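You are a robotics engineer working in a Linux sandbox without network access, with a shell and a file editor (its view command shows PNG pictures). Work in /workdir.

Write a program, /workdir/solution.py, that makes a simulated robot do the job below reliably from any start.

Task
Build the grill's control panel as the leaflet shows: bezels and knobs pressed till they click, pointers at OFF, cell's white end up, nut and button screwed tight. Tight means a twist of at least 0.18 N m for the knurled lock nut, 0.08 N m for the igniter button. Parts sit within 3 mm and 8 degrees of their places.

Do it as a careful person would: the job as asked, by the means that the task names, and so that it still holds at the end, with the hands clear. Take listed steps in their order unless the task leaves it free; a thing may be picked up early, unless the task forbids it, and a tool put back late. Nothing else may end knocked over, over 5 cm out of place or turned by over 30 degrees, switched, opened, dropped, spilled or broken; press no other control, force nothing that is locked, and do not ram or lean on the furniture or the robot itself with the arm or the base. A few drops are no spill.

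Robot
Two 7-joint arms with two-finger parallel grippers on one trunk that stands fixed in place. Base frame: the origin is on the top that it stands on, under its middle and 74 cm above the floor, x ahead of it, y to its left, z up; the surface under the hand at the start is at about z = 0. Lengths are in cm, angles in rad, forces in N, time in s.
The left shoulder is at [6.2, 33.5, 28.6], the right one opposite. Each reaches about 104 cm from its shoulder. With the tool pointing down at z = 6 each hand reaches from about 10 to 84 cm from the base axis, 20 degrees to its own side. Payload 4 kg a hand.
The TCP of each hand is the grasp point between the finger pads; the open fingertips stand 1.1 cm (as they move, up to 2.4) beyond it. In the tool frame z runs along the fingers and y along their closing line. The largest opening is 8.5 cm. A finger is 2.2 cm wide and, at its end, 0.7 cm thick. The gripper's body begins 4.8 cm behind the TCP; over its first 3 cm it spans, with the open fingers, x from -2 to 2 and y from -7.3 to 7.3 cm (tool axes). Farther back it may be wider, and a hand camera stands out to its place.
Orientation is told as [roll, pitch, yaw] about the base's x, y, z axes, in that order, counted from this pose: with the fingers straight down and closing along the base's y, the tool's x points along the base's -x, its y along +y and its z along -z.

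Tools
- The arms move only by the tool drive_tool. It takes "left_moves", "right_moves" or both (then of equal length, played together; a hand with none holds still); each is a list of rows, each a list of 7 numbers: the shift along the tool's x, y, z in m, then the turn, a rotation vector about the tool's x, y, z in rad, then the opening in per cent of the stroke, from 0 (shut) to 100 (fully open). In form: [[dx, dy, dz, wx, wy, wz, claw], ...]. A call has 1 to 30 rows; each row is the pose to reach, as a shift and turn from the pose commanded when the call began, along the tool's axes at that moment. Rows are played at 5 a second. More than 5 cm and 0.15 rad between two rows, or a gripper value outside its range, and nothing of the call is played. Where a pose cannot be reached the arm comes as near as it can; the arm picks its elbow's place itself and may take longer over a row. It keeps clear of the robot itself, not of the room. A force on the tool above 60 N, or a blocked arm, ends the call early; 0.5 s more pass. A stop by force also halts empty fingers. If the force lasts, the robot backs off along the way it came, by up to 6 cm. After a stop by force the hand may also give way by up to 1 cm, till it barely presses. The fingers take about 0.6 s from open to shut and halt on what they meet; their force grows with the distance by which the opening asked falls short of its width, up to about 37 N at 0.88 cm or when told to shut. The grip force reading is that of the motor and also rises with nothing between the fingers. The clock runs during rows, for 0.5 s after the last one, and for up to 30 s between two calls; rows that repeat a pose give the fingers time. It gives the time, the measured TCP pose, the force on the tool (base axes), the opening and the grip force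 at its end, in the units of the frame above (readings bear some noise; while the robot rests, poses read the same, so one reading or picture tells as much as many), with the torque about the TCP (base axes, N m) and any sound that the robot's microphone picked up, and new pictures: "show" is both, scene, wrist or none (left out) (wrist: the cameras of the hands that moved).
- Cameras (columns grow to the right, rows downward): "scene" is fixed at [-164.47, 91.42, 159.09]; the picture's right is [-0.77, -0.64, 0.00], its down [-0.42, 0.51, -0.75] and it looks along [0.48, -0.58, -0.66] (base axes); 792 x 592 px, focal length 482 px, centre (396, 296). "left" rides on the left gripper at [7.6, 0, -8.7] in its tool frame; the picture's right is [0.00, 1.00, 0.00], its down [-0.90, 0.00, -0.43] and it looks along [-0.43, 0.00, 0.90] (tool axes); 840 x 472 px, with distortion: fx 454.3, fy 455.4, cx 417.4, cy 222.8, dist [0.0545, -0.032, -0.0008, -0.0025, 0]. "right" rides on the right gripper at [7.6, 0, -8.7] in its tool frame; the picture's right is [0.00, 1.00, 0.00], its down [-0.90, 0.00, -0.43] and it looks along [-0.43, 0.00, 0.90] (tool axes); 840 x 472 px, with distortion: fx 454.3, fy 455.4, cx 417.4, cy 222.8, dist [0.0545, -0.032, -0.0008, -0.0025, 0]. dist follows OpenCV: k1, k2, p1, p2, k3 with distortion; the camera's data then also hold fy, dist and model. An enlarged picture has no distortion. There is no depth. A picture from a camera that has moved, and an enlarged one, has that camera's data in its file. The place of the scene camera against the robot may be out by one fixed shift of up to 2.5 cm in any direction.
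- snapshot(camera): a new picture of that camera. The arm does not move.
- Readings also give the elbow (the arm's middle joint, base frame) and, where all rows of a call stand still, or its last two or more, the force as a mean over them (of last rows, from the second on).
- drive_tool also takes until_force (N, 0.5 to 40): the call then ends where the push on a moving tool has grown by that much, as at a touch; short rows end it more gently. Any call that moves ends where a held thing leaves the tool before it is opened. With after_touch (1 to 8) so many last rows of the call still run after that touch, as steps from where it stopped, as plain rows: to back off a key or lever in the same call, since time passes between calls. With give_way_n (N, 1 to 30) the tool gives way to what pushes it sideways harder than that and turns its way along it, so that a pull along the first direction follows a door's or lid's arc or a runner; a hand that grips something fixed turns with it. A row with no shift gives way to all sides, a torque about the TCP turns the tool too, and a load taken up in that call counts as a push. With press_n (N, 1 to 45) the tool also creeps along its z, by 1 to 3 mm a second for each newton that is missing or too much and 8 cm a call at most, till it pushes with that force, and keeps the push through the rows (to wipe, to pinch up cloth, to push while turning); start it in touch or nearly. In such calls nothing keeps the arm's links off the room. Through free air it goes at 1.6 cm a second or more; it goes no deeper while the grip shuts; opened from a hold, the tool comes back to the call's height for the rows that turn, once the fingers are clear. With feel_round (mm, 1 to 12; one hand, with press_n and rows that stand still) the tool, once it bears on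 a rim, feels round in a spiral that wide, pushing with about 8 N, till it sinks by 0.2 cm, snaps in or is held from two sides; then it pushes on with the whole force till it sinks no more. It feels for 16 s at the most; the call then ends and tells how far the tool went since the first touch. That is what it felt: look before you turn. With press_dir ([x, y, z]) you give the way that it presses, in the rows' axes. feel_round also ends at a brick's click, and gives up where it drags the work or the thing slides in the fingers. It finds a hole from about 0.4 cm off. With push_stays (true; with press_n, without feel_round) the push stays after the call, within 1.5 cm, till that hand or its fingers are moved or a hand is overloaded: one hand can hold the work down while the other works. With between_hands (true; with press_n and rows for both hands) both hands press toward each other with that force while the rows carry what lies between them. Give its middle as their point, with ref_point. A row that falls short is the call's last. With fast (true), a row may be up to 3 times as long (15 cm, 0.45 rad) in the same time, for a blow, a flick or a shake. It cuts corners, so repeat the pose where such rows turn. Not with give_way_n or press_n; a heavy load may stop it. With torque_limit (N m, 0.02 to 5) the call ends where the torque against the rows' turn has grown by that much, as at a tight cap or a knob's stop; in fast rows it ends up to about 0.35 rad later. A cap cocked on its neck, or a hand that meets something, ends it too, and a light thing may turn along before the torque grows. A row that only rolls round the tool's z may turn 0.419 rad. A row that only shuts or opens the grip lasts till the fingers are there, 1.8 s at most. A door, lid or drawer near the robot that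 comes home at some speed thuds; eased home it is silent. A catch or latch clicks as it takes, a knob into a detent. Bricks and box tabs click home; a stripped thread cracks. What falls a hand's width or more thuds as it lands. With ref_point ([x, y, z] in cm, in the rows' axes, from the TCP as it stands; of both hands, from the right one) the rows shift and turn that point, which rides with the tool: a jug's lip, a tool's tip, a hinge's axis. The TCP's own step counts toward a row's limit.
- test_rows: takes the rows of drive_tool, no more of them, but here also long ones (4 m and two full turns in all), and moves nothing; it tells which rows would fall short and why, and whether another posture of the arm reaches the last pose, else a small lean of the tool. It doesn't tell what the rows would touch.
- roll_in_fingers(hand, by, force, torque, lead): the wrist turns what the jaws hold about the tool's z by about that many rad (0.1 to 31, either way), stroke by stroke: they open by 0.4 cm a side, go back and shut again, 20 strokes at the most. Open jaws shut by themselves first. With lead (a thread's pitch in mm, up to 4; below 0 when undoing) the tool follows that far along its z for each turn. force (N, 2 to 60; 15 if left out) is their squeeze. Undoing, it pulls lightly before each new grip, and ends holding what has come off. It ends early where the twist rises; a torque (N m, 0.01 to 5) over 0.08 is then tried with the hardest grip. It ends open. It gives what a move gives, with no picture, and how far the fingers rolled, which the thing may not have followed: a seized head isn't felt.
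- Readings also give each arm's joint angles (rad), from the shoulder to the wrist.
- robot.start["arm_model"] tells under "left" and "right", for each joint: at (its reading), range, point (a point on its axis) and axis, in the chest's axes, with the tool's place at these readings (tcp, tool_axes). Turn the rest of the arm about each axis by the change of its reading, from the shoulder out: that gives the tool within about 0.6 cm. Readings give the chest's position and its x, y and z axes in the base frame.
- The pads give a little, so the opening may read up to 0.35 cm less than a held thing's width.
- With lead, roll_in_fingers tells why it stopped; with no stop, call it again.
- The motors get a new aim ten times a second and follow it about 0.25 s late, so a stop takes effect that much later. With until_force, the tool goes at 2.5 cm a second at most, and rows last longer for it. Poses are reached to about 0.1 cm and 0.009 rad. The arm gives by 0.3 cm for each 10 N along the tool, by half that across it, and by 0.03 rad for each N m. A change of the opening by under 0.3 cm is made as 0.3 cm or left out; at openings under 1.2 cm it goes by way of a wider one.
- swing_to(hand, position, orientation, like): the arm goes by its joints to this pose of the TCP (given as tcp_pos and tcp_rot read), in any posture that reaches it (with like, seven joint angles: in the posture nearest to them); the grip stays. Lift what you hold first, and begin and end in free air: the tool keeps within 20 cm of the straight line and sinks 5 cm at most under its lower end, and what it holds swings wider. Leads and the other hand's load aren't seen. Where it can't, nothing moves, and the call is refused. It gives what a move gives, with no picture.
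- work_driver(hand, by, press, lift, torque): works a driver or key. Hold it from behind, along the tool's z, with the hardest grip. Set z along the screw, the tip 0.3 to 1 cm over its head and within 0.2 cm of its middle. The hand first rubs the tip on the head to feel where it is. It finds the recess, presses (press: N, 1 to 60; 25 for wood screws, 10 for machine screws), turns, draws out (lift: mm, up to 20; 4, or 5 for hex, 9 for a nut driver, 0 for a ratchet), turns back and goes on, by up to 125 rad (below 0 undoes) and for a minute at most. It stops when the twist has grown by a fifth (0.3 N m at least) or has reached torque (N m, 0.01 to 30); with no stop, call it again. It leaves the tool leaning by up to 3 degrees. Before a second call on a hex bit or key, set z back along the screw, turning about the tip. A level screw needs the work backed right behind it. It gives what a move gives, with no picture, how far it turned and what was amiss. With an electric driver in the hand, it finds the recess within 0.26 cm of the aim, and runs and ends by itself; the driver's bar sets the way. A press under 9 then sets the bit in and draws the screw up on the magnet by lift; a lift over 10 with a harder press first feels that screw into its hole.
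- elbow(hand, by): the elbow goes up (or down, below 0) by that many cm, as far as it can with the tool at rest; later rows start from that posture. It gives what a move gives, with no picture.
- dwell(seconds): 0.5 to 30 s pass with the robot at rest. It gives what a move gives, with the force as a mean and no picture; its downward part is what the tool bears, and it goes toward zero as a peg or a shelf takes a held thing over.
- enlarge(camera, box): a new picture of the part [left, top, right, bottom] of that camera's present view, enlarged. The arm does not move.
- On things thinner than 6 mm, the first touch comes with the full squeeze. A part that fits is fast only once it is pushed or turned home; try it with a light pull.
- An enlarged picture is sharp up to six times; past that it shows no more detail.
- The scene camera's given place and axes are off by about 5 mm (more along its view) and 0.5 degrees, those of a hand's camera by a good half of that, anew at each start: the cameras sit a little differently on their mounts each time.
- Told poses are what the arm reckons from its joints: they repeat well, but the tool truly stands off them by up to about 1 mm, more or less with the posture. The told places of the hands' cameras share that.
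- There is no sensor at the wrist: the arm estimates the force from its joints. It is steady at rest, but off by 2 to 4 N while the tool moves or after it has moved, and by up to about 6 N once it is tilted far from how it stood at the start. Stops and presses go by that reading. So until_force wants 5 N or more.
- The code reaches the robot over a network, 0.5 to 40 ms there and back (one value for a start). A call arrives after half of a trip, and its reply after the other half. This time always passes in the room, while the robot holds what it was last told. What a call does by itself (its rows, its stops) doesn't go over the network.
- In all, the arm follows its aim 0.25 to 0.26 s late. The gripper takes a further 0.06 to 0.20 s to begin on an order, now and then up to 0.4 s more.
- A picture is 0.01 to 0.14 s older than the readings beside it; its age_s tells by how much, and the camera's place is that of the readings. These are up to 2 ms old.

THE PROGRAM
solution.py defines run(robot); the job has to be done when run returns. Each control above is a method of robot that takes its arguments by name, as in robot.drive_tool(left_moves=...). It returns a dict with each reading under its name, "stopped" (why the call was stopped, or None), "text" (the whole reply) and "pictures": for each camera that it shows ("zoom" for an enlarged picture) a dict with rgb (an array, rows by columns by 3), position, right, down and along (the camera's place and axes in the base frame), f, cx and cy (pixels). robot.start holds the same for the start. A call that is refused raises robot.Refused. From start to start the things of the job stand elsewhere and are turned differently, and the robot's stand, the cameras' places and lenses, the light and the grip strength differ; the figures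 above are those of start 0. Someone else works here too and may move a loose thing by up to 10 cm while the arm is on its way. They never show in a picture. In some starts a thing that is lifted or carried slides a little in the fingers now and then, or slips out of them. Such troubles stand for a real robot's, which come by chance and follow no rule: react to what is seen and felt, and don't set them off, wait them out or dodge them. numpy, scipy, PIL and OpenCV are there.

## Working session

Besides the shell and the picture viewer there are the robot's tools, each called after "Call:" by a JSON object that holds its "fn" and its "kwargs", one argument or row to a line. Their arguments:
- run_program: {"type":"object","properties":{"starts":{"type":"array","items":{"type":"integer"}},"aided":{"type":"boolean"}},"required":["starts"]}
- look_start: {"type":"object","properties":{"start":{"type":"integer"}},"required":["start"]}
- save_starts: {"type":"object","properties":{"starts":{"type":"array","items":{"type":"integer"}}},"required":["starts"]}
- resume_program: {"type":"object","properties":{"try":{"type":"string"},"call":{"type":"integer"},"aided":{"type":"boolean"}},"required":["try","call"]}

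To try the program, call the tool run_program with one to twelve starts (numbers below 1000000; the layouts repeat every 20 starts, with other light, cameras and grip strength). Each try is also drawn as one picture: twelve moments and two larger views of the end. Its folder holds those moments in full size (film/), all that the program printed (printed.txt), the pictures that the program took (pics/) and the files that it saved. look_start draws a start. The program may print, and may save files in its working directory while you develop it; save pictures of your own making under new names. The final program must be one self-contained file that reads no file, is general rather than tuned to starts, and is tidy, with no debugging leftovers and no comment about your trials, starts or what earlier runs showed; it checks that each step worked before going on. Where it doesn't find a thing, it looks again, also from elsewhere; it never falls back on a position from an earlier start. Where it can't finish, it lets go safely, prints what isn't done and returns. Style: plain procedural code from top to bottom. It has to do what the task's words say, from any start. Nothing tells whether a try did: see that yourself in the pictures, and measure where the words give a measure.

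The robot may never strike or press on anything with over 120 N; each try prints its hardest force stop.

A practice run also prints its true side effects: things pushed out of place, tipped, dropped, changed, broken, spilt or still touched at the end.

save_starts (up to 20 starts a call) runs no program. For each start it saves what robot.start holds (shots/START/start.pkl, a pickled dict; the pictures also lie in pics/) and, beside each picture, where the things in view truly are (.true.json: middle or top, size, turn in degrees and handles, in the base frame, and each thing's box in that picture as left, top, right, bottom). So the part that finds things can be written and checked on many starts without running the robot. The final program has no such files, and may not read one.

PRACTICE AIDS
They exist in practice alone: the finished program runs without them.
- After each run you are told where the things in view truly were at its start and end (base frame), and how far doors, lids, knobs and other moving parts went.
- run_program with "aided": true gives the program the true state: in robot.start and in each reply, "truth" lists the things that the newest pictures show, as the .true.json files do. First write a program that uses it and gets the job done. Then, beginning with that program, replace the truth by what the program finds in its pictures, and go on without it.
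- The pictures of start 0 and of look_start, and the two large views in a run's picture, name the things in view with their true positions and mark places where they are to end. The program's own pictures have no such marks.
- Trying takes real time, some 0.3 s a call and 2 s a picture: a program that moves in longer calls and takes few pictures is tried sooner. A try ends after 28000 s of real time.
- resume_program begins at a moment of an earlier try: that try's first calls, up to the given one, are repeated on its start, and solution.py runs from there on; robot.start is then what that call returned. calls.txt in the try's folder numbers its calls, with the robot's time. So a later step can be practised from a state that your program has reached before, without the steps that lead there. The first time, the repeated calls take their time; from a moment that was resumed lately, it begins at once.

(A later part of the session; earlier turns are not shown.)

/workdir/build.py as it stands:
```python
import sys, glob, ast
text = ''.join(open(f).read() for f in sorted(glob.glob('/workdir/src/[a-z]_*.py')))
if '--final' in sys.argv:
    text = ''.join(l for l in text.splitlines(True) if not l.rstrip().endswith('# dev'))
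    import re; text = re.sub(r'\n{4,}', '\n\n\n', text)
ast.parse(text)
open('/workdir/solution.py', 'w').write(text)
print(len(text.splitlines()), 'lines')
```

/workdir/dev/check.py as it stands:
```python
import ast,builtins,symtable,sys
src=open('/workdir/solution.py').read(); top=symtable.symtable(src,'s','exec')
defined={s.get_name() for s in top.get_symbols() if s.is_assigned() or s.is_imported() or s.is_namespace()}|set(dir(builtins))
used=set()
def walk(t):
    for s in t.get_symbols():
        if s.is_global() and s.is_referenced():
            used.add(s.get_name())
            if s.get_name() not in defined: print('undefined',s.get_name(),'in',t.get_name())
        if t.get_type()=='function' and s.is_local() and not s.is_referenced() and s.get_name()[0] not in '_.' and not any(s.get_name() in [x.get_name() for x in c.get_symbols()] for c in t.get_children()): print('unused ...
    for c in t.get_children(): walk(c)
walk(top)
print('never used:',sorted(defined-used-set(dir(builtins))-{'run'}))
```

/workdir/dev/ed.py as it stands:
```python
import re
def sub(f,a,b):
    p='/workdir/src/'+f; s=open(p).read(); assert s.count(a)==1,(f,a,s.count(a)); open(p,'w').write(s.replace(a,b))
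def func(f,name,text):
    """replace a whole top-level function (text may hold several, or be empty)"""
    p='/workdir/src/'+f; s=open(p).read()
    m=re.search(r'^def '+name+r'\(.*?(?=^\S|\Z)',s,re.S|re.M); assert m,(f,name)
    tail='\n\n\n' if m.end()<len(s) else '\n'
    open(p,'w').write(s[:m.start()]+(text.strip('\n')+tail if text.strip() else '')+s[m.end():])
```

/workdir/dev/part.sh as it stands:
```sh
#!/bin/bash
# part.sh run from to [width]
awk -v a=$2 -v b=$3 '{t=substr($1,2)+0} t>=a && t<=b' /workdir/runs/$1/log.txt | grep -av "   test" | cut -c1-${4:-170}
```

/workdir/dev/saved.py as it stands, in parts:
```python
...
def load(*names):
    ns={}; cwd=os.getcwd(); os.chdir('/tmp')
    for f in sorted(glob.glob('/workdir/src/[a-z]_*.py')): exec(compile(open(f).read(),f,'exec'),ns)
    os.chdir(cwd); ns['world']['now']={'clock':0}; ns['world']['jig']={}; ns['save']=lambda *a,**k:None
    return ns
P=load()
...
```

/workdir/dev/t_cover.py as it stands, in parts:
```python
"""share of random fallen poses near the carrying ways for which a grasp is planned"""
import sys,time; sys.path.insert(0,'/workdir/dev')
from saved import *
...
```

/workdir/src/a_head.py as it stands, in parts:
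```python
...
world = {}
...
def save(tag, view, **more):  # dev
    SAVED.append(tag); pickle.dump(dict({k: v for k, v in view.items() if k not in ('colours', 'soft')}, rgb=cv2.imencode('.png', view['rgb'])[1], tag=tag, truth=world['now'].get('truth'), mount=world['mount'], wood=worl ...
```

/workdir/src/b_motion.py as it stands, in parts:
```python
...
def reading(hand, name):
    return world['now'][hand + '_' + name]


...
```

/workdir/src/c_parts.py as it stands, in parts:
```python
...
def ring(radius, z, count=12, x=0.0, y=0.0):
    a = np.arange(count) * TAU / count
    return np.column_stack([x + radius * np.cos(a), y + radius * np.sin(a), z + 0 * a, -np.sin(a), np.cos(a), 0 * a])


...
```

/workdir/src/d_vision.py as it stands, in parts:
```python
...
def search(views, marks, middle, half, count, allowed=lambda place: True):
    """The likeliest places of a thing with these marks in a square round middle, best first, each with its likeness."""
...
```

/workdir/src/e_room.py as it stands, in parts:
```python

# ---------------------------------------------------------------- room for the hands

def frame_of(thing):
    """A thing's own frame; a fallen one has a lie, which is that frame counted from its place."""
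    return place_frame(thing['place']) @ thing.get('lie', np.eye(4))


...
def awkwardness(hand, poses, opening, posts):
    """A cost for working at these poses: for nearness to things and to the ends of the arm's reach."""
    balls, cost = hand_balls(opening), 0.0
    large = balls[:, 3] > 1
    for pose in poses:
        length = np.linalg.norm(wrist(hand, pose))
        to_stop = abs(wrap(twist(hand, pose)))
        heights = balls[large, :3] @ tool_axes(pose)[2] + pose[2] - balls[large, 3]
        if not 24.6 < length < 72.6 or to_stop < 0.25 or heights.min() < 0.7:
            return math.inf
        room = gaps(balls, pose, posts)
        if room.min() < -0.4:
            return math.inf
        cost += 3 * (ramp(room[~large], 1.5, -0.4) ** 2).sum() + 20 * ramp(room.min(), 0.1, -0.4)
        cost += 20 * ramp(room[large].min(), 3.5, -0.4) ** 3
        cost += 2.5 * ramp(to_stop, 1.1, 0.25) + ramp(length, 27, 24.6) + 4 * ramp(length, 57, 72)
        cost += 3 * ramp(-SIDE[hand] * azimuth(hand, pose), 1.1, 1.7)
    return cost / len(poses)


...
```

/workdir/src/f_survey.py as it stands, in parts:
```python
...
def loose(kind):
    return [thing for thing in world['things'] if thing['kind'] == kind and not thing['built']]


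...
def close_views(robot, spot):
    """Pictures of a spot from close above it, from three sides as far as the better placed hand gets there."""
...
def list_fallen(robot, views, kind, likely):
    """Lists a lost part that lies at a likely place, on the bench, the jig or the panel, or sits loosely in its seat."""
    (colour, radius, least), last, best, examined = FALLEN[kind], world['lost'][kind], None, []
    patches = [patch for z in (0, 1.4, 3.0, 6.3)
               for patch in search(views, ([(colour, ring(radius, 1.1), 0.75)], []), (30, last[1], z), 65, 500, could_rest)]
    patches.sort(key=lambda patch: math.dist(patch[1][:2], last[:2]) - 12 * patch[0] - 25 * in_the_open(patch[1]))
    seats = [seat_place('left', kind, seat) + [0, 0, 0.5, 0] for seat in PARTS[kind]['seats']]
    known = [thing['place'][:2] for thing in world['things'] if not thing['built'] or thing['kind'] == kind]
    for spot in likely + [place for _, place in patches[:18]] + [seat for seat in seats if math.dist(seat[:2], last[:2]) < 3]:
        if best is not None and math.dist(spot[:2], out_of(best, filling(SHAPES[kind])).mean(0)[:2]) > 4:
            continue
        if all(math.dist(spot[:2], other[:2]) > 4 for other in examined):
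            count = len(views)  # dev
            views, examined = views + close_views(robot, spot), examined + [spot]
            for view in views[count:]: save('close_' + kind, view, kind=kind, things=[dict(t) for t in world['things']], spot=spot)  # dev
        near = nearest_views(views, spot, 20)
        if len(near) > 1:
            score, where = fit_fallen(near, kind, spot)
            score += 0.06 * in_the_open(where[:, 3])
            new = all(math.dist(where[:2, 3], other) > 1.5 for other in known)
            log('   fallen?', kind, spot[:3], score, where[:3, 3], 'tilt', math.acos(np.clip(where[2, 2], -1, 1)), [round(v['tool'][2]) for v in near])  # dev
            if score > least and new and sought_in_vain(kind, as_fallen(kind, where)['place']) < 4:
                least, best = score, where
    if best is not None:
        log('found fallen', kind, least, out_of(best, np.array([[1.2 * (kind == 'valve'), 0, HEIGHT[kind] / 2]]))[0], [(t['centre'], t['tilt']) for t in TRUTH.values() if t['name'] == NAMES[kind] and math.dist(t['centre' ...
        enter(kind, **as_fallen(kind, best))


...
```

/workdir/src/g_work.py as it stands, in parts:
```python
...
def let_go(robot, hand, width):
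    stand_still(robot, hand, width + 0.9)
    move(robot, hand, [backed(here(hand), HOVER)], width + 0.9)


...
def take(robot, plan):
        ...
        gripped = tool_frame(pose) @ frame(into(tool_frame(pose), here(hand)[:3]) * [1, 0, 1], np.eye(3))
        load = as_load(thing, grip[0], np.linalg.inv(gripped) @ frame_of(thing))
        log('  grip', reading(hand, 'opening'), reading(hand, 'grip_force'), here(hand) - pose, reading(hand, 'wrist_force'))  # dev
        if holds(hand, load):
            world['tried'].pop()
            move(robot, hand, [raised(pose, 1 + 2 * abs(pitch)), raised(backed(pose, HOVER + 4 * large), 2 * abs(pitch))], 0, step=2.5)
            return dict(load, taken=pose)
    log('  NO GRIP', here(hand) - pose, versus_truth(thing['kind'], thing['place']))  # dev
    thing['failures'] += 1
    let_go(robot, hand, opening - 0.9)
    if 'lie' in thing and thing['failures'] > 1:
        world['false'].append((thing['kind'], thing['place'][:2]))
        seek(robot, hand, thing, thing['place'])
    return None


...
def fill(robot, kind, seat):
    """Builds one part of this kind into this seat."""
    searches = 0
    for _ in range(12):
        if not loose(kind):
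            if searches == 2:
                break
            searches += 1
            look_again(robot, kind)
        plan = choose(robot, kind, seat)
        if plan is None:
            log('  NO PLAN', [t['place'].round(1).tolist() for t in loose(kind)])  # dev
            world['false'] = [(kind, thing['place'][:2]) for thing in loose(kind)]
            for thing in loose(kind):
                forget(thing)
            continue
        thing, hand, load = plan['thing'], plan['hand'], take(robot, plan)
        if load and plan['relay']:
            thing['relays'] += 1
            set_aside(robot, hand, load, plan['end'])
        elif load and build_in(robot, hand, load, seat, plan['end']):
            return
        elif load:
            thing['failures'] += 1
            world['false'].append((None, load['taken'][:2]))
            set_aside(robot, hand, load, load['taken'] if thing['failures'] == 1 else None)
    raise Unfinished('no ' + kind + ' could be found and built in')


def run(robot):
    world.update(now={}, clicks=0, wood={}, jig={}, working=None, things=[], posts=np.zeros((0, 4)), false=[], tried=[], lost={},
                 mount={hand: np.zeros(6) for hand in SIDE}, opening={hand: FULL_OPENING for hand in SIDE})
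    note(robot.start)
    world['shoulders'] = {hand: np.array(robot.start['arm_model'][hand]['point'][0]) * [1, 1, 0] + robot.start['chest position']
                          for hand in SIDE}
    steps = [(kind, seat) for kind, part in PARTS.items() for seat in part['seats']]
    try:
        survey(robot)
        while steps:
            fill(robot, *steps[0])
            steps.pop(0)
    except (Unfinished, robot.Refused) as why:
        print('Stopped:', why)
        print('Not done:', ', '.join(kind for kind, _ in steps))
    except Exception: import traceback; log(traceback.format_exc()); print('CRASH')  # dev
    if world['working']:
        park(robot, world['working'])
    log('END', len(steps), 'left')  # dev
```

View /tmp/a.png

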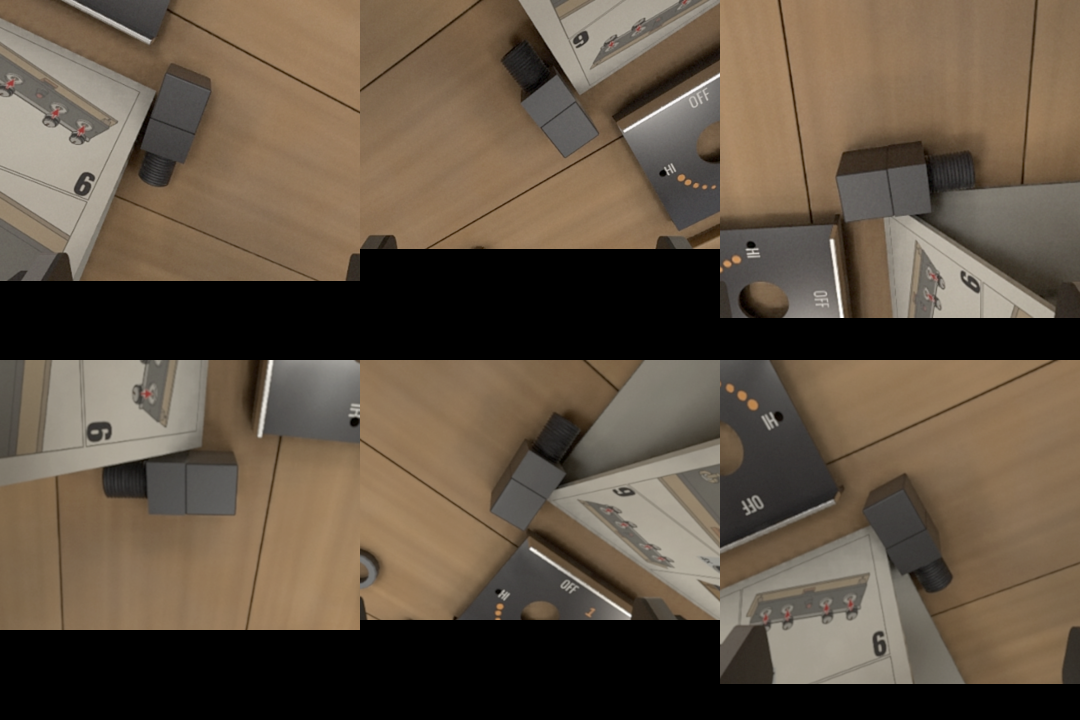

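```bash
cd /workdir; dev/part.sh 029_start79 1026 1660 170 | grep -v "fallen?"; echo; grep -a -B4 -A12 "NO GRIP" runs/029_start79/log.txt | grep -av "   test" | tail -n 22 | cut -c1-170; echo; grep -a -B4 -A8 "NO GRIP" runs/029_start75/log.txt | grep -av "   test" | tail -n 14 | cut -c1-170
```

```text
[1026]   rolled 1.658 the twist at the wrist rose to the torque asked for [27.27, -0.95, 8.92, 0.66, -0.002]
[1028]   seated nut 0.728 [0.043, -0.063, 0.0, -0.0] 
[1032] choose cell (0, 0) left at [40.75, 33.094, 0.0, 0.0] yaw 1.309 pitch 0 w 1.4 cost 4.667  end [27.185, -0.956, 10.306, 0.265, 0.0]
[1036]   sight cell [40.741, 32.905, 0.0, 0.0] [0.994, 0.723] 
[1044]   grip 1.35 46.7 [0.049, -0.085, -0.036, 0.002, 0.003] [-0.2, 0.8, -2.1]
[1048] heard: thud
[1048]   STOP left stopped in row 7 (left hand): the held thing left the tool; the commanded pose is now the  [36.53, 22.58, 18.85, 0.967, -0.002] [27.185, -0.956, 18.906
[1048]   DROPPED cell [36.53, 22.58, 18.85, 0.967, -0.002]
[1051]   truth []
[1145] found fallen cell 0.646 [34.549, 29.509, 0.529] []
[1186] choose cell (0, 0) left at [33.325, 30.376, -2.8, 2.525] yaw 5.667 pitch 0 w 1.4 cost -29.218 relay end [46.0, 20.393, 4.832, 1.571, 1.15]
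[1190]   sight fallen 0.673 [0.047, -0.079, 0.032] []
[1198]   grip 1.41 46.6 [0.04, 0.065, -0.066, 0.007, -0.003] [-0.8, -0.1, -2.2]
[1209]   held [-0.03, 0.013, -0.003] 0.0 -0.0 [0.653, 0.733]
[1215]   put down [-0.036, 0.042, -0.079, -0.007, -0.002]
[1231] choose cell (0, 0) left at [46.0, 20.092, 0.0, -1.504] yaw -1.504 pitch 0 w 1.4 cost 4.667  end [27.185, -0.956, 10.306, 3.93, 0.0]
[1233]   sight cell None [0.994, 0.392] False
[1236]   truth []
[1337] found fallen cell 0.717 [45.965, 17.343, 0.578] []
[1364] choose cell (0, 0) right at [45.982, 15.845, -2.8, -1.56] yaw -1.56 pitch 1.1 w 1.4 cost -38.059 relay end [46.808, 3.6, 5.413, 2.094, -0.428]
[1370]   sight fallen 0.758 [0.019, -0.102, 0.037] []
[1378]   grip 1.41 46.5 [0.091, 0.011, 0.013, 0.01, -0.002] [4.9, -0.4, 3.4]
[1388]    posture right [46.89, 3.59, 14.36, 2.091, -0.424] [0.962, 0.848, 0.864, 1.471, -1.044, 1.382, -0.913]
[1388]   held [0.066, -0.012, 0.005] 0.0 -0.0 [0.741, 0.776]
[1394]   put down [0.006, 0.02, 0.083, -0.002, 0.003]
[1416] choose cell (0, 0) left at [46.012, 4.979, 0.0, 2.643] yaw 2.643 pitch 0 w 1.4 cost 4.967  end [27.185, -0.956, 10.306, 2.359, 0.0]
[1419]   sight cell [46.053, 5.029, 0.0, 2.643] [0.994, 0.663] 
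[1427]   grip 1.41 46.8 [0.017, -0.019, 0.044, -0.004, 0.0] [1.1, 0.8, -2.8]
[1431] heard: thud
[1431]   STOP left stopped in row 8 (left hand): the held thing left the tool; the commanded pose is now the  [30.74, -0.03, 18.94, 2.419, 0.004] [27.185, -0.956, 18.906,
[1431]   DROPPED cell [30.74, -0.03, 18.94, 2.419, 0.004]
[1433]   truth []
[1534] found fallen cell 0.685 [42.009, -2.263, 0.635] []
[1561] choose cell (0, 0) right at [43.05, -3.342, -2.8, -0.804] yaw 2.338 pitch -0.5 w 1.4 cost -37.11 relay end [46.0, -12.266, 4.747, 4.712, 1.06]
[1565]   sight fallen 0.785 [-0.111, 0.006, 0.039] []
[1573]   grip 1.41 46.8 [0.002, -0.011, -0.006, -0.002, 0.004] [3.2, -1.0, 1.7]
[1581]    posture right [45.98, -12.28, 13.69, 4.712, 1.064] [-0.848, 1.234, -1.162, 1.984, -0.021, 0.478, 1.686]
[1581]   held [-0.041, 0.001, -0.002] 0.0 0.0 [0.809, 0.791]
[1588]   put down [0.001, -0.041, -0.06, 0.007, -0.002]
[1604] choose cell (0, 0) right at [46.0, -10.036, 0.0, 7.735] yaw 7.996 pitch 0 w 1.4 cost 5.27  end [27.128, -0.906, 10.306, 2.356, 0.0]
[1606]   sight cell [46.022, -10.007, 0.0, 1.451] [0.994, 0.689] 
[1614]   grip 1.41 47.1 [0.008, -0.023, -0.066, 0.001, -0.003] [1.0, 0.9, 0.2]
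[1618]   held [0.085, -0.083, 0.001] -0.0 -0.0 [0.797, 0.833]
[1627]   lowered [0.003, 0.022, 0.819, -0.002, 0.003] [1.4, -0.1, -0.3]
[1630]   seated cell 0.709 [0.038, -0.043, 0.0, -0.0] 
[1645] choose button (0, 0) left at [49.748, 46.105, 0.0, 0.0] yaw 1.571 pitch 0 w 2.85 cost 1.261  end [27.185, -0.956, 10.483, 0.265, 0.0]
[1649]   sight button [49.691, 46.208, 0.0, -0.0] [1.0, 0.715] 
[1657]   grip 2.88 47.2 [0.079, -0.008, -0.013, 0.003, 0.0] [0.1, 0.4, -3.1]

[1887] choose bezel (2.9, -8.5) left at [10.747, -22.643, 0.0, 0.0] yaw 3.665 pitch 0 w 5.7 cost 4.683  end [30.113, -9.446, 8.419, 3.93, 0.0]
[1893]   sight bezel [10.967, -22.735, -0.0, -0.0] [1.0, 0.509] 
[1902]   grip 0.0 37.5 [0.023, 0.005, 0.101, 0.002, 0.0] [-0.7, -0.1, -1.7]
[1902]   NO GRIP [0.023, 0.005, 0.101, 0.002, 0.0] 
[1937] choose bezel (2.9, -8.5) right at [28.708, -32.435, 0.0, 0.0] yaw 1.833 pitch -0.3 w 5.7 cost 6.267 relay end [44.148, -31.256, 2.735, 2.094, -0.3]
[1941]   sight bezel [28.654, -32.538, 0.0, 0.0] [0.999, 0.634] 

--
[1482]   seated bezel 0.368 [0.118, 0.109, -0.0, -0.0] 
[1482] choose bezel (2.9, 8.5) right at [33.108, -41.957, 0.0, 0.0] yaw 1.571 pitch 0 w 5.7 cost 0.021  end [30.068, -2.479, 8.419, 3.402, 0.0]
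[1490]   sight bezel [33.129, -41.944, -0.0, -0.0] [0.914, 0.416] 
[1498]   grip 0.0 32.7 [-0.029, 0.024, 0.031, -0.008, -0.001] [-1.3, 0.2, 0.0]
[1498]   NO GRIP [-0.029, 0.024, 0.031, -0.008, -0.001] 
[1505] choose bezel (2.9, 8.5) right at [55.943, -39.33, 0.0, 0.0] yaw 1.047 pitch 0 w 5.7 cost 0.021  end [30.068, -2.479, 8.419, 2.355, 0.0]
[1510]   sight bezel [55.937, -39.267, -0.0, -0.0] [1.0, 0.418] 
[1519]   grip 5.76 39.8 [0.003, 0.027, -0.029, 0.005, -0.003] [-1.5, 0.3, -0.4]
[1525]   held [0.196, -0.024, 0.004] -0.0 -0.0 [0.584, 0.6]
[1533]   lowered [0.045, -0.029, 0.196, -0.001, 0.0] [-0.6, 0.2, 0.8]
[1535]   press 14 [0.01, 0.01, -0.03, 0.0, 0.0]
[1536]   press 22 [0.02, 0.02, -0.05, -0.001, 0.002]
[1545]   on top -0.154
```

```bash
cd /workdir; dev/part.sh 029_start76 380 710 170; dev/part.sh 029_start73 170 340 170
```

```text
[380]   put down [-0.069, -0.03, -0.004, 0.0, -0.002]
[396] choose valve (2.9, -18.5) right at [15.016, 13.972, 0.0, 0.489] yaw 3.63 pitch 0 w 2.2 cost 8.242  end [29.901, -24.518, 6.027, 3.143, 0.0]
[400]   sight valve [14.803, 13.814, -0.0, 0.5] [0.989, 0.536] 
[409]   grip 2.2 39.9 [0.037, 0.046, 0.003, 0.002, -0.002] [0.0, -0.1, -1.5]
[414]   held [0.054, 0.035, 0.006] -0.0 -0.0 [0.706, 0.719]
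[419]   lowered [0.058, -0.007, 0.034, 0.0, 0.0] [-1.2, 0.4, 1.2]
[422]   seated valve 0.609 [-0.02, 0.03, -0.0, 0.004] 
[422] choose module (0, 0) right at [20.538, 24.616, 0.0, 1.773] yaw 3.344 pitch 0 w 2.8 cost 2.123  end [26.982, -6.021, 6.237, 4.713, 0.0]
[427]   sight module [20.322, 24.605, -0.0, 1.686] [0.996, 0.717] 
[435]   grip 2.8 39.7 [0.038, 0.075, 0.033, 0.002, -0.007] [0.9, 0.3, 1.0]
[442]   held [0.02, 0.014, 0.003] 0.0 -0.0 [0.848, 0.842]
[449]   lowered [-0.098, -0.033, 1.457, 0.004, -0.009] [0.1, 0.5, -0.4]
[451]   pressed {} [0.042, 0.007, 0.057, 0.004, -0.007] [0.6, -1.3, 11.1] 
[453]   seated module 0.83 [0.039, 0.031, 0.0, -6.276] 
[457] choose panel (0, 0) right at [43.329, -5.915, 0.0, 0.018] yaw 4.731 pitch 0 w 0.3 cost 19.725  end [35.232, -6.012, 9.05, 4.713, 0.0]
[466]   sight panel [43.4, -5.732, -0.0, 0.016] [1.0, 0.688] 
[483]   grip 0.28 35.6 [0.081, 0.02, 0.01, -0.003, 0.0] [-0.7, 0.3, -1.5]
[487]   held [-0.149, -0.085, 0.038] 0.06 0.002 [0.717, 0.865]
[487]   SLID
[489]   held [-0.117, -0.063, 0.18] 0.035 0.0 [0.722, 0.849]
[498]   put down [-0.014, -0.011, -0.162, 0.0, -0.007]
[500]   NO PLAN [[43.4, -5.8, 0.0, 6.3]]
[541] found panel 1.716 [43.703, -5.921, 0.0, 0.008] 
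[579] choose panel (0, 0) right at [43.703, -5.921, 0.0, 0.008] yaw 4.721 pitch 0 w 0.3 cost 17.337  end [35.232, -6.012, 9.05, 4.713, 0.0]
[588]   sight panel [43.458, -5.743, 0.0, 0.009] [1.0, 0.645] 
[605]   grip 0.28 35.6 [-0.047, 0.007, 0.0, -0.0, -0.003] [0.8, 0.0, -0.9]
[609]   held [-0.05, 0.013, -0.017] 0.0 0.002 [0.758, 0.852]
[618]   lowered [0.001, 0.06, 0.017, -0.0, -0.001] [0.8, 0.2, -2.7]
[621]   seated panel 0.854 [-0.036, -0.003, 0.0, -0.006] 
[634] choose nut (0, 0) left at [58.832, 16.386, 0.0, 0.0] yaw 4.712 pitch 0 w 3.35 cost 7.384  end [27.18, -6.024, 8.906, 3.929, 0.0]
[637]   sight nut [58.825, 16.36, 0.0, 0.0] [1.0, 0.829] 
[642]   STOP left stopped in row 10 (left hand): the force on the tool changed by as much as was asked; the  [58.8, 16.33, 2.76, 4.712, 0.0] [58.825, 16.36, 2.606, 4.712,
[642]   NO GRIP [-0.025, -0.03, 0.154, -0.0, 0.0] 
[656] choose nut (0, 0) left at [58.825, 16.36, 0.0, 0.0] yaw 1.833 pitch 0.75 w 3.35 cost 11.804 relay end [52.528, 22.818, 2.715, 2.094, 0.75]
[662]   sight nut [58.833, 16.366, 0.0, 0.0] [1.0, 0.706] 
[670]   grip 3.33 39.9 [-0.048, -0.029, -0.035, 0.003, 0.002] [-1.3, 0.1, -0.4]
[673]   held [-0.02, -0.043, -0.002] 0.0 0.001 [0.848, 0.83]
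[680]   put down [-0.042, -0.005, -0.048, 0.002, -0.001]
[682] choose nut (0, 0) left at [52.992, 22.013, 0.0, 0.257] yaw 1.042 pitch 0 w 3.35 cost 4.443  end [27.18, -6.024, 8.906, 0.263, 0.0]
[686]   sight nut [52.94, 21.965, 0.0, 0.257] [1.0, 0.798] 
[694]   grip 3.33 39.8 [0.0, -0.005, 0.044, 0.005, 0.002] [-2.5, -1.9, 0.6]
[700]   held [-0.059, -0.034, -0.002] 0.0 -0.0 [0.762, 0.693]
[707]   lowered [-0.0, -0.003, 0.602, 0.002, -0.002] [-1.2, -0.5, 1.4]
[185] choose valve (2.9, 18.5) left at [42.972, 52.408, 0.0, 0.944] yaw 4.086 pitch 0 w 2.2 cost 6.823  end [29.982, 22.444, 6.027, 3.145, 0.0]
[190]   sight valve [43.1, 52.307, 0.0, 0.968] [0.99, 0.557] 
[199]   grip 2.21 38.4 [0.05, 0.023, 0.043, 0.001, 0.005] [-0.8, -1.4, -0.6]
[204]   held [0.046, -0.09, 0.008] 0.0 0.001 [0.706, 0.48]
[210]   lowered [-0.013, 0.016, 1.252, -0.001, -0.0] [-0.1, 1.1, 1.7]
[212]   pressed {} [-0.003, 0.016, 1.252, -0.001, 0.002] [-1.1, 1.7, 7.2] 
[212]   held [0.005, -0.015, 0.008] 0.0 -0.0 [0.713, 0.727]
[216]   pressed {'feel_round': 4} [0.157, 0.106, 0.042, 0.004, -0.002] [-0.4, 0.5, -0.2] : it sank and bears again, or is held from two sides; the comm
[218]   seated valve 0.656 [0.076, 0.048, -0.0, -0.002] 
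[218] choose valve (2.9, 8.5) left at [52.288, 38.061, 0.0, 1.605] yaw 4.746 pitch 0 w 2.2 cost 1.969  end [30.02, 12.444, 6.027, 3.145, 0.0]
[223]   sight valve [52.319, 38.133, 0.0, 1.639] [0.989, 0.658] 
[231]   grip 2.21 38.7 [0.021, 0.007, -0.007, -0.001, 0.0] [0.6, 0.1, 1.4]
[237]   held [0.18, -0.078, 0.009] -0.0 0.001 [0.685, 0.497]
[243]   lowered [-0.096, 0.055, 1.231, 0.0, 0.002] [-2.6, -0.8, 0.9]
[245]   pressed {} [-0.076, 0.045, 1.221, 0.0, 0.007] [-4.3, 1.4, 12.0] 
[245]   held [-0.005, 0.01, 0.007] -0.0 -0.001 [0.707, 0.712]
[252]   pressed {'feel_round': 4} [0.114, 0.205, 0.061, 0.006, -0.002] [0.5, 0.8, 1.2] : it sank and bears again, or is held from two sides; the comm
[255]   seated valve 0.591 [0.033, 0.076, -0.0, -0.002] 
[255] choose valve (2.9, -8.5) left at [24.339, 39.684, 0.0, 0.685] yaw 3.827 pitch -0.3 w 2.2 cost 5.9 relay end [32.378, 40.218, 4.242, 3.665, -0.3]
[259]   sight valve [24.358, 39.758, -0.0, 0.733] [0.983, 0.638] 
[267]   grip 2.21 38.4 [-0.062, -0.06, -0.022, -0.008, 0.0] [-1.4, 0.7, 0.4]
[270]   held [0.02, -0.076, 0.003] -0.0 0.001 [0.751, 0.764]
[277]   put down [0.0, -0.015, -0.01, -0.002, 0.001]
[279] choose valve (2.9, -8.5) left at [32.075, 40.043, 0.0, 0.532] yaw 3.673 pitch 0 w 2.2 cost 0.0  end [30.085, -4.556, 6.027, 3.145, 0.0]
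[282]   sight valve [32.055, 39.981, 0.0, 0.51] [0.99, 0.555] 
[290]   grip 2.21 38.3 [-0.035, 0.009, 0.033, 0.003, 0.003] [-2.4, 2.1, 0.1]
[296]   held [0.062, -0.099, 0.001] -0.0 0.001 [0.716, 0.463]
[303]   lowered [0.052, 0.045, 0.779, 0.006, 0.003] [-1.3, -0.1, -1.5]
[305]   pressed {} [-0.008, 0.065, -0.051, -0.002, 0.001] [-3.6, 4.6, 8.1] 
[308]   seated valve 0.62 [-0.022, 0.009, -0.0, -0.01] 
[308] choose valve (2.9, -18.5) left at [17.903, 46.428, 0.0, 3.967] yaw 4.712 pitch -0.3 w 0.75 cost 14.435 relay end [32.315, 40.315, 7.322, 3.927, -0.3]
[314]    posture left [17.75, 49.47, 15.88, 4.717, -0.304] [-0.443, 0.25, 0.845, 2.278, -0.312, 1.019, -0.07]
[314]   sight valve [17.841, 46.55, -0.0, -2.292] [0.986, 0.486] 
[323]   grip 0.75 39.0 [0.04, -0.055, -0.042, -0.0, 0.002] [-2.4, 0.9, 1.2]
[327]   held [0.03, -0.004, 0.002] 0.0 0.0 [0.652, 0.66]
[334]   put down [0.001, 0.008, -0.073, -0.002, 0.002]
[340] choose valve (2.9, -18.5) left at [32.04, 40.04, 0.0, 3.18] yaw 3.18 pitch 0 w 2.2 cost 6.525  end [30.123, -14.556, 6.027, 0.004, 0.0]
```

```bash
cd /workdir; dev/part.sh 029_start79 1940 2400 170 | grep -E "choose|sight|found|DROP|STOP|NO"; echo; dev/part.sh 029_start75 1540 2000 170 | grep -E "choose|sight|found|DROP|STOP|NO"; grep -a "NO GRIP" runs/02[0-9]_*/log.txt | wc -l; grep -a -B1 "NO GRIP" runs/0[12][0-9]_*/log.txt | grep -a "grip 0.0"
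```

```text
[1941]   sight bezel [28.654, -32.538, 0.0, 0.0] [0.999, 0.634] 
[1962] choose bezel (2.9, -8.5) right at [44.003, -31.004, 0.0, 0.262] yaw 1.31 pitch 0 w 5.7 cost 0.021  end [30.023, -9.407, 8.419, 2.617, 0.0]
[1966]   sight bezel [44.063, -30.929, 0.0, 0.262] [1.0, 0.515] 
[2000]   STOP right stopped in row 1 (right hand): the held thing left the tool; the commanded pose is now the [30.04, -9.42, 11.44, 2.621, 0.003] [30.03, -9.42, 12.641, 
[2009] choose bezel (2.9, -18.5) right at [10.967, -22.735, -0.0, -0.0] yaw 4.451 pitch -0.5 w 5.7 cost 10.786 relay end [44.415, -31.24, 2.782, 2.618, -0.5]
[2015]   sight bezel None [0.0, 0.109] False
[2034] found bezel 1.654 [4.15, -17.167, 0.0, 0.0] 
[2055] choose bezel (2.9, -18.5) left at [4.15, -17.167, 0.0, 0.0] yaw 0.0 pitch 0 w 5.7 cost 3.935  end [30.146, -19.446, 8.419, 0.789, 0.0]
[2062]   sight bezel [4.251, -17.347, 0.0, 0.0] [1.0, 0.496] 
[2097]   STOP left stopped in row 1 (left hand): the held thing left the tool; the commanded pose is now the  [30.13, -19.48, 10.72, 0.789, 0.003] [30.14, -19.54, 12.656,
[2115] choose knob (2.9, 18.5) right at [54.945, -45.522, 0.0, 1.679] yaw 4.035 pitch 0 w 4.5 cost 0.747  end [30.037, 17.593, 10.232, 2.356, 0.0]
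[2120]   sight knob [55.021, -45.44, 0.0, 1.708] [0.95, 0.807] 
[2134]   STOP right stopped in row 19 (right hand): the held thing left the tool; the commanded pose is now th [38.93, -1.11, 15.68, 2.793, 0.004] [32.636, 12.949, 15.832
[2134]   DROPPED knob [38.93, -1.11, 15.68, 2.793, 0.004]
[2138] found knob 1.631 [40.684, 5.825, 0.0, 0.507] 
[2152] choose knob (2.9, 18.5) left at [40.684, 5.825, 0.0, 0.507] yaw 3.125 pitch 0 w 4.5 cost 0.3  end [30.025, 17.554, 10.232, 2.621, 0.0]
[2154]   sight knob [40.95, 5.707, 0.0, 0.642] [0.95, 0.702] 
[2204] choose knob (2.9, 8.5) right at [27.932, -49.167, 0.0, 4.816] yaw 7.172 pitch 0 w 4.5 cost 0.3  end [30.032, 7.593, 10.232, 2.356, 0.0]
[2209]   sight knob [27.95, -49.343, 0.0, -1.544] [0.939, 0.665] 
[2249] choose knob (2.9, -8.5) right at [38.916, -40.992, 0.0, 2.445] yaw 7.158 pitch 0 w 4.5 cost 0.0  end [30.023, -9.407, 10.232, 4.712, 0.0]
[2254]   sight knob [38.699, -41.01, 0.0, 2.43] [0.882, 0.571] 
[2289] choose knob (2.9, -18.5) right at [18.568, -43.408, 0.0, 5.812] yaw 8.692 pitch -0.3 w 4.5 cost 6.056 relay end [41.364, -34.0, 3.657, 3.142, -0.3]
[2295]   sight knob [18.606, -43.663, 0.0, -0.351] [0.949, 0.692] 
[2317] choose knob (2.9, -18.5) right at [41.018, -34.0, 0.0, 0.368] yaw 2.2 pitch 0 w 4.5 cost 0.0  end [30.018, -19.407, 10.232, 1.832, 0.0]
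[2322]   sight knob [40.943, -33.991, 0.0, 0.387] [0.95, 0.69] 

[1548]   STOP right stopped in row 1 (right hand): the held thing left the tool; the commanded pose is now the [29.87, -2.35, 11.28, 2.352, -0.004] [29.94, -2.37, 12.664,
[1551] choose bezel (2.9, -8.5) right at [33.129, -41.944, -0.0, -0.0] yaw 1.047 pitch 0 w 5.7 cost 3.313  end [30.044, -19.479, 8.419, 2.617, 0.0]
[1555]   sight bezel None [0.0, 0.146] False
[1558] found bezel 1.492 [38.669, -47.984, 0.0, 0.0] 
[1558] choose bezel (2.9, -8.5) right at [38.669, -47.984, 0.0, 0.0] yaw 0.785 pitch 0 w 5.7 cost 0.021  end [30.044, -19.479, 8.419, 2.617, 0.0]
[1561]   sight bezel [38.594, -48.058, -0.0, -0.0] [1.0, 0.439] 
[1598]   STOP right stopped in row 1 (right hand): the held thing left the tool; the commanded pose is now the [30.08, -19.56, 11.55, 2.62, -0.002] [29.97, -19.46, 12.574
[1601] choose bezel (2.9, -18.5) right at [20.89, -42.995, 0.0, 0.0] yaw 2.356 pitch -0.3 w 5.7 cost 6.338 relay end [46.256, -33.148, 2.735, 2.618, -0.3]
[1606]   sight bezel [21.058, -43.036, 0.0, -0.0] [1.0, 0.502] 
[1637] choose bezel (2.9, -18.5) right at [45.958, -32.976, 0.0, 0.265] yaw 1.312 pitch 0 w 5.7 cost 0.309  end [30.03, -29.479, 8.419, 2.355, 0.0]
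[1641]   sight bezel [46.02, -32.84, -0.0, 0.265] [1.0, 0.432] 
[1669] choose knob (2.9, 18.5) right at [35.091, -52.951, 0.0, 4.633] yaw 6.989 pitch 0 w 4.5 cost 0.0  end [30.082, 7.521, 10.232, 2.355, 0.0]
[1675]   sight knob [34.756, -53.233, 0.0, -1.388] [0.949, 0.636] 
[1717] choose knob (2.9, 8.5) right at [55.249, -49.879, 0.0, 1.135] yaw 3.229 pitch 0 w 4.5 cost 0.0  end [30.068, -2.479, 10.232, 2.093, 0.0]
[1722]   sight knob [55.554, -49.915, -0.0, 1.331] [0.95, 0.665] 
[1761] choose knob (2.9, -8.5) right at [16.215, -57.049, 0.0, 3.839] yaw 9.075 pitch 0 w 4.5 cost 0.047  end [30.044, -19.479, 10.232, 5.235, 0.0]
[1770]   sight knob [16.428, -57.384, -0.0, -2.746] [0.949, 0.666] 
[1778] choose knob (2.9, -8.5) right at [16.428, -57.384, -0.0, -2.746] yaw 0.919 pitch 0 w 4.5 cost 0.024  end [30.044, -19.479, 10.232, 3.664, 0.0]
[1786]   sight knob [16.356, -57.4, 0.0, -2.739] [0.95, 0.615] 
[1834] choose knob (2.9, -18.5) right at [11.384, -49.624, 0.0, 3.216] yaw 7.928 pitch -0.3 w 4.5 cost 5.9 relay end [32.182, -56.315, 3.657, 2.094, -0.3]
[1842]   sight knob [11.257, -49.903, 0.0, -3.255] [0.95, 0.654] 
[1872] choose knob (2.9, -18.5) right at [32.023, -56.039, 0.0, 3.464] yaw 7.129 pitch 0 w 4.5 cost 0.0  end [30.03, -29.479, 10.232, 3.664, 0.0]
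[1878]   sight knob [32.014, -56.012, 0.0, -2.814] [0.95, 0.619] 
38
runs/021_start1/log.txt-[1062]   grip 0.0 31.1 [0.041, 0.056, 0.053, -0.001, 0.003] [-1.5, 1.5, 1.4]
runs/021_start2/log.txt-[662]   grip 0.0 39.4 [0.014, -0.027, 0.037, -0.001, 0.003] [2.0, 1.1, -2.5]
runs/021_start8/log.txt-[499]   grip 0.0 32.3 [-0.02, -0.026, -0.066, -0.0, 0.0] [-0.3, -1.0, -0.1]
runs/022_start37/log.txt-[886]   grip 0.0 33.7 [-0.051, 0.041, -0.029, -0.002, -0.007] [0.6, -0.8, -0.2]
runs/022_start47/log.txt-[1078]   grip 0.0 29.3 [-0.003, -0.098, 0.005, 0.002, 0.002] [-1.4, 1.0, -0.3]
runs/023_start10/log.txt-[536]   grip 0.0 29.0 [-0.071, -0.038, -0.036, -0.004, 0.0] [-1.2, 1.8, 0.7]
runs/023_start11/log.txt-[576]   grip 0.0 31.7 [-0.029, -0.072, -0.019, 0.003, 0.0] [-1.7, -0.2, -0.8]
runs/023_start6/log.txt-[970]   grip 0.0 34.9 [-0.05, 0.035, -0.023, 0.005, 0.0] [0.9, 2.6, -0.7]
runs/025_start64/log.txt-[956]   grip 0.0 30.7 [0.032, -0.008, 0.011, -0.006, -0.002] [-0.9, -0.4, -0.1]
runs/025_start65/log.txt-[562]   grip 0.0 39.7 [-0.049, -0.076, -0.036, 0.003, 0.003] [1.3, -0.9, 1.0]
runs/026_start68/log.txt-[957]   grip 0.0 35.9 [0.023, -0.006, -0.045, -0.0, -0.002] [-1.4, 1.3, 1.8]
runs/027_start2/log.txt-[3806]   grip 0.0 36.0 [0.019, -0.011, 0.021, -0.003, 0.002] [1.4, -2.6, -1.9]
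runs/028_start13/log.txt-[675]   grip 0.0 32.8 [0.081, 0.005, 0.048, 0.004, 0.001] [-0.4, -0.1, 0.6]
runs/029_start75/log.txt-[1498]   grip 0.0 32.7 [-0.029, 0.024, 0.031, -0.008, -0.001] [-1.3, 0.2, 0.0]
runs/029_start79/log.txt-[1902]   grip 0.0 37.5 [0.023, 0.005, 0.101, 0.002, 0.0] [-0.7, -0.1, -1.7]
```

```bash
cd /workdir; for r in 021 022 023 024 025 026 029; do for d in runs/${r}_start*; do n=$(grep -ac "  grip " $d/log.txt); s=$(grep -aE "DROPPED|SLID" $d/log.txt | awk '{print $2 ($2=="DROPPED"? ":"$3:"")}' | tr '\n' ' '); echo "${d##*/} $n | $s | $(tail -1 $d/log.txt)"; done; done; dev/part.sh 029_start77 400 640 170
```

```text
021_start1 21 |  | [1281] END 0 left
021_start14 4 |  | [3698] END 14 left
021_start17 12 |  | [461] END 17 left
021_start2 20 |  | [1212] END 0 left
021_start3 19 | SLID  | [1242] END 0 left
021_start5 0 |  | [151] found panel 1.708 [42.341, 5.095, 0.0, 0.035] ERR [-0.16, 0.2, -0.05, 0.0] tilt 0
021_start8 22 |  | [1351] END 0 left
021_start9 21 |  | [1427] END 0 left
022_start34 25 |  | [1476] END 0 left
022_start37 24 |  | [1433] END 0 left
022_start45 6 | DROPPED:valve  | [998] END 14 left
022_start47 22 |  | [1355] END 0 left
022_start49 21 |  | [1720] END 0 left
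022_start50 19 |  | [1138] END 0 left
022_start51 19 |  | [1206] END 0 left
023_start0 17 |  | [1060] END
023_start10 17 |  | [956] END
023_start11 17 |  | [793] END
023_start12 17 |  | [1005] END
023_start3 0 |  | [95] jig [(0.61, [-3.93, -10.28, 0.0, 0.59]), (0.61, [-3.63, 6.76, 0.0, 0.23])]
023_start4 15 |  | [890] END
023_start6 21 |  | [1383] END
024_start10 13 | DROPPED:valve DROPPED:nut DROPPED:button  | [1222] END 9 left
024_start11 4 | DROPPED:valve  | [674] END 14 left
024_start3 25 | DROPPED:valve DROPPED:valve DROPPED:module DROPPED:cell DROPPED:knob  | [1617] END 0 left
024_start4 30 | DROPPED:valve DROPPED:nut DROPPED:button DROPPED:bezel SLID DROPPED:knob  | [2190] END 1 left
024_start6 8 | DROPPED:valve DROPPED:module  | [969] END 13 left
024_start8 10 | DROPPED:valve SLID DROPPED:valve DROPPED:module  | [2342] END 13 left
025_start60 12 | DROPPED:valve SLID DROPPED:valve SLID SLID SLID  | [782] END 17 left
025_start61 22 | DROPPED:valve SLID  | [1299] END 0 left
025_start62 19 |  | [1226] END 0 left
025_start63 18 |  | [1182] END 0 left
025_start64 23 |  | [1424] END 0 left
025_start65 23 |  | [1383] END 0 left
025_start66 20 |  | [1310] END 0 left
026_start60 9 | DROPPED:module SLID  | [632] END 11 left
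026_start67 21 | DROPPED:valve  | [1388] END 0 left
026_start68 22 |  | [1440] END 0 left
026_start69 22 | SLID  | [1304] END 0 left
026_start70 19 |  | [1205] END 0 left
026_start71 21 | DROPPED:module  | [1344] END 0 left
026_start72 25 | DROPPED:module  | [1642] END 0 left
029_start73 21 |  | [1221] END 0 left
029_start74 25 |  | [1473] END 0 left
029_start75 25 | DROPPED:valve DROPPED:valve DROPPED:cell  | [1912] END 0 left
029_start76 22 | SLID  | [1412] END 0 left
029_start77 24 | DROPPED:valve DROPPED:panel  | [1404] END 0 left
029_start78 15 | DROPPED:module DROPPED:module DROPPED:module SLID  | [2845] END 11 left
029_start79 35 | SLID DROPPED:valve DROPPED:module DROPPED:module DROPPED:cell DROPPED:cell DROPPED:knob  | [2366] END 0 left
[401]   seated valve 0.63 [-0.031, -0.005, 0.0, 0.009] 
[401] choose valve (2.9, -18.5) left at [13.605, 25.739, 0.0, 5.166] yaw 8.307 pitch -0.5 w 2.2 cost 15.103 relay end [53.817, 44.316, 4.251, 1.309, -0.5]
[405]   sight valve [13.726, 25.64, 0.0, -1.149] [0.981, 0.698] 
[414]   grip 2.2 42.8 [-0.006, 0.056, -0.021, 0.001, -0.001] [-2.4, 1.0, -0.5]
[420]   held [0.019, 0.017, -0.004] -0.0 -0.0 [0.759, 0.775]
[428]   put down [0.001, 0.042, -0.007, 0.0, -0.001]
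[440] choose valve (2.9, -18.5) left at [53.986, 44.948, 0.0, 4.452] yaw 4.452 pitch 0 w 2.2 cost 6.986  end [25.036, -14.458, 6.027, 0.001, 0.0]
[444]   sight valve [54.028, 44.997, -0.0, -1.831] [0.99, 0.621] 
[453]   grip 2.2 42.6 [0.042, 0.053, 0.023, -0.003, -0.005] [-1.0, 0.5, 0.1]
[466]   held [0.056, 0.046, -0.002] -0.0 -0.0 [0.806, 0.844]
[474]   lowered [-0.019, 0.054, 0.032, 0.002, 0.0] [-1.7, 0.8, 1.6]
[477]   seated valve 0.638 [0.022, 0.031, 0.0, 0.008] 
[492] choose module (0, 0) left at [58.501, 33.11, 0.0, 0.98] yaw 5.692 pitch 0 w 2.8 cost 3.225  end [22.117, 4.039, 6.237, 1.572, 0.0]
[496]   sight module [58.622, 33.024, -0.0, 0.991] [0.995, 0.776] 
[506]   grip 2.8 42.8 [0.068, -0.014, -0.027, -0.005, 0.005] [-1.0, 0.6, 0.4]
[518]   held [-0.014, -0.027, 0.001] 0.001 0.001 [0.779, 0.808]
[525]   lowered [0.03, 0.067, 1.399, 0.003, -0.001] [-2.3, 1.5, 0.2]
[528]   pressed {} [0.03, 0.017, 1.379, 0.005, -0.006] [-3.9, 2.5, 10.1] 
[528]   held [0.037, 0.011, 0.0] -0.0 -0.001 [0.802, 0.769]
[530]   pressed {'feel_round': 4} [-0.04, 0.087, 0.069, -0.004, 0.031] [-1.5, -0.2, 1.2] : it sank and bears again, or is held from two sides; the comm
[532]   seated module 0.839 [-0.056, -0.065, 0.0, -6.277] 
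[536] choose panel (0, 0) left at [36.295, 2.907, 0.0, 6.247] yaw 7.818 pitch 0 w 0.3 cost 1.423  end [30.367, 4.048, 9.05, 1.572, 0.0]
[545]   sight panel [36.172, 2.889, -0.0, -0.028] [1.0, 0.566] 
[563]   grip 0.32 38.5 [-0.019, 0.002, 0.08, 0.0, -0.002] [-1.1, 0.9, -1.0]
[564]   STOP left stopped in row 5 (left hand): the held thing left the tool; the commanded pose is now the  [44.53, 2.63, 12.39, 1.55, 0.003] [44.419, 2.658, 17.25, 1.54
[564]   DROPPED panel [44.53, 2.63, 12.39, 1.55, 0.003]
[567]   truth []
[567] found panel 1.811 [36.294, 2.89, 0.0, -0.011] 
[567] choose panel (0, 0) left at [36.294, 2.89, 0.0, -0.011] yaw 1.559 pitch 0 w 0.3 cost 1.323  end [30.367, 4.048, 9.05, 1.572, 0.0]
[581]   sight panel [36.332, 2.954, 0.0, -0.018] [1.0, 0.545] 
[600]   grip 0.28 38.2 [0.039, 0.016, 0.0, -0.001, -0.003] [-1.3, 0.9, -1.4]
[603]   held [0.065, -0.055, 0.071] 0.0 0.003 [0.764, 0.85]
[613]   lowered [-0.001, -0.046, -0.051, 0.002, -0.002] [-1.5, 0.8, -1.9]
[616]   seated panel 0.673 [-0.121, -0.017, 0.0, 0.001] 
[622] choose nut (0, 0) left at [50.594, 35.281, 0.0, 0.0] yaw 3.927 pitch 0 w 3.35 cost 1.458  end [22.117, 4.039, 8.906, 2.881, 0.0]
[626]   sight nut [50.598, 35.212, -0.0, 0.0] [1.0, 0.643] 
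[634]   grip 3.24 42.3 [-0.028, 0.018, 0.054, 0.0, 0.0] [-1.0, 0.2, 0.0]
[640]   held [-0.133, -0.0, -0.006] 0.0 0.0 [0.704, 0.759]
```

```bash
cd /workdir; cat > /tmp/e2.py <<'EOF'
import sys; sys.path.insert(0,'/workdir/dev')
from ed import *
sub('g_work.py',"""    thing['failures'] += 1
    let_go(robot, hand, opening - 0.9)
    if 'lie' in thing and thing['failures'] > 1:
""","""    thing['failures'] += 1
    gone = reading(hand, 'opening') < 0.15
    let_go(robot, hand, opening - 0.9)
    if gone or 'lie' in thing and thing['failures'] > 1:
""")
sub('g_work.py',"""    searches = 0
    for _ in range(12):
        if not loose(kind):
            if searches == 2:
""","""    searches, world['leeway'] = 0, LEEWAY
    for _ in range(24):
        if not loose(kind):
            if searches == 3:
""")
sub('g_work.py',"""            world['false'] = [(kind, thing['place'][:2]) for thing in loose(kind)]
""","""            world['leeway'] += LEEWAY
            world['false'] = [(kind, thing['place'][:2]) for thing in loose(kind)]
""")
sub('e_room.py',"        if room.min() < -0.4:\n","        if room[large].min() < -LEEWAY or room.min() < -world['leeway']:\n")
sub('e_room.py',"""# ---------------------------------------------------------------- room for the hands
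""","""# ---------------------------------------------------------------- room for the hands

# The posts are drawn wide, so the hand may enter them by this much; the fingers, which feel their way, by more if need be.
LEEWAY = 0.4

""")
sub('g_work.py',"false=[], tried=[], lost={},\n                 mount=","false=[], tried=[], lost={},\n                 leeway=LEEWAY, mount=")
sub('f_survey.py',"""    patches = [patch for z in (0, 1.4, 3.0, 6.3)
               for patch in search(views, ([(colour, ring(radius, 1.1), 0.75)], []), (30, last[1], z), 65, 500, could_rest)]
""","""    marks = [(colour, ring(radius, 1.1), 0.75)], []
    patches = [patch for z in (0, 1.4, 3.0, 6.3) for patch in search(views, marks, (30, last[1], z), 65, 500, could_rest)]
""")
sub('f_survey.py',"""    for spot in likely + [place for _, place in patches[:18]] + [seat for seat in seats if math.dist(seat[:2], last[:2]) < 3]:
""","""    spots = likely + [place for _, place in patches[:18]] + [seat for seat in seats if math.dist(seat[:2], last[:2]) < 3]
    while spots:
        spot = spots.pop(0)
""")
sub('f_survey.py',"""            count = len(views)  # dev
            views, examined = views + close_views(robot, spot), examined + [spot]
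            for view in views[count:]: save(""","""            close = close_views(robot, spot)
            views, examined = views + close, examined + [spot]
            spots[:0] = [place for _, place in search(close, marks, spot, 2.4, 3 if close else 0) if math.dist(place[:2], spot[:2]) > 1.2]
            for view in close: save(""")
EOF
python3 /tmp/e2.py; sed -i "s/ns\['world'\]\['jig'\]={};/ns['world']['jig']={}; ns['world']['leeway']=0.4;/" dev/saved.py
cat > /tmp/v3.py <<'EOF'
import sys; sys.path.insert(0,'/workdir/dev')
from saved import *
import time
vs=[view(f'runs/029_start78/v{n:03d}_close_module.pkl') for n in (50,51,52)]
P['world']['things']=vs[0]['things']
marks=[('grey',P['ring'](1.1,1.1),0.75)],[]
for l,p in P['search'](vs,marks,vs[0]['spot'],2.4,3):
    t=time.time(); s,w=P['fit_fallen'](vs,'module',p); print(l,p,s,w[:3,3],time.time()-t)
print(P['search']([],marks,vs[0]['spot'],2.4,0))
EOF
python3 /tmp/v3.py
```

```text
1.0 [52.35483871 -0.70967742  0.          0.        ] 0.698177830155024 [50.43340063 -0.95189525  2.03368827] 21.76756453514099
0.9941329956054688 [54.87692308 -0.87307692  0.          0.        ] 0.358887802184542 [57.47404073 -1.50009037  1.61230262] 22.055891036987305/workdir/src/d_vision.py:109: RuntimeWarning: Mean of empty slice.
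  return np.maximum(np.sort(scores, 0)[-2:].mean(0), 0.8 * scores.max(0) * (whole == 1))
numpy/_core/_methods.py:136: RuntimeWarning: invalid value encountered in divide
  ret = um.true_divide(
Traceback (most recent call last):
  File "/tmp/v3.py", line 9, in <module>
    print(P['search']([],marks,vs[0]['spot'],2.4,0))
          ~~~~~~~~~~~^^^^^^^^^^^^^^^^^^^^^^^^^^^^^^
  File "/workdir/src/d_vision.py", line 121, in search
    scores = np.concatenate([likeness(views, round_marks, some) for some in np.array_split(places, len(places) // 20000 + 1)])
                             ~~~~~~~~^^^^^^^^^^^^^^^^^^^^^^^^^^
  File "/workdir/src/d_vision.py", line 109, in likeness
    return np.maximum(np.sort(scores, 0)[-2:].mean(0), 0.8 * scores.max(0) * (whole == 1))
                                                             ~~~~~~~~~~^^^
ValueError: zero-size array to reduction operation maximum which has no identity
```

```bash
cd /workdir; cat > /tmp/e3.py <<'EOF'
import sys; sys.path.insert(0,'/workdir/dev')
from ed import *
sub('f_survey.py',"search(close, marks, spot, 2.4, 3 if close else 0)","search(close or views, marks, spot, 2.4, 2)")
EOF
python3 /tmp/e3.py; python3 build.py; python3 dev/check.py | grep -v ^unused; cp solution.py bak/solution_032.py
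```

```text
1699 lines
never used: ['json', 'os', 'time']
```

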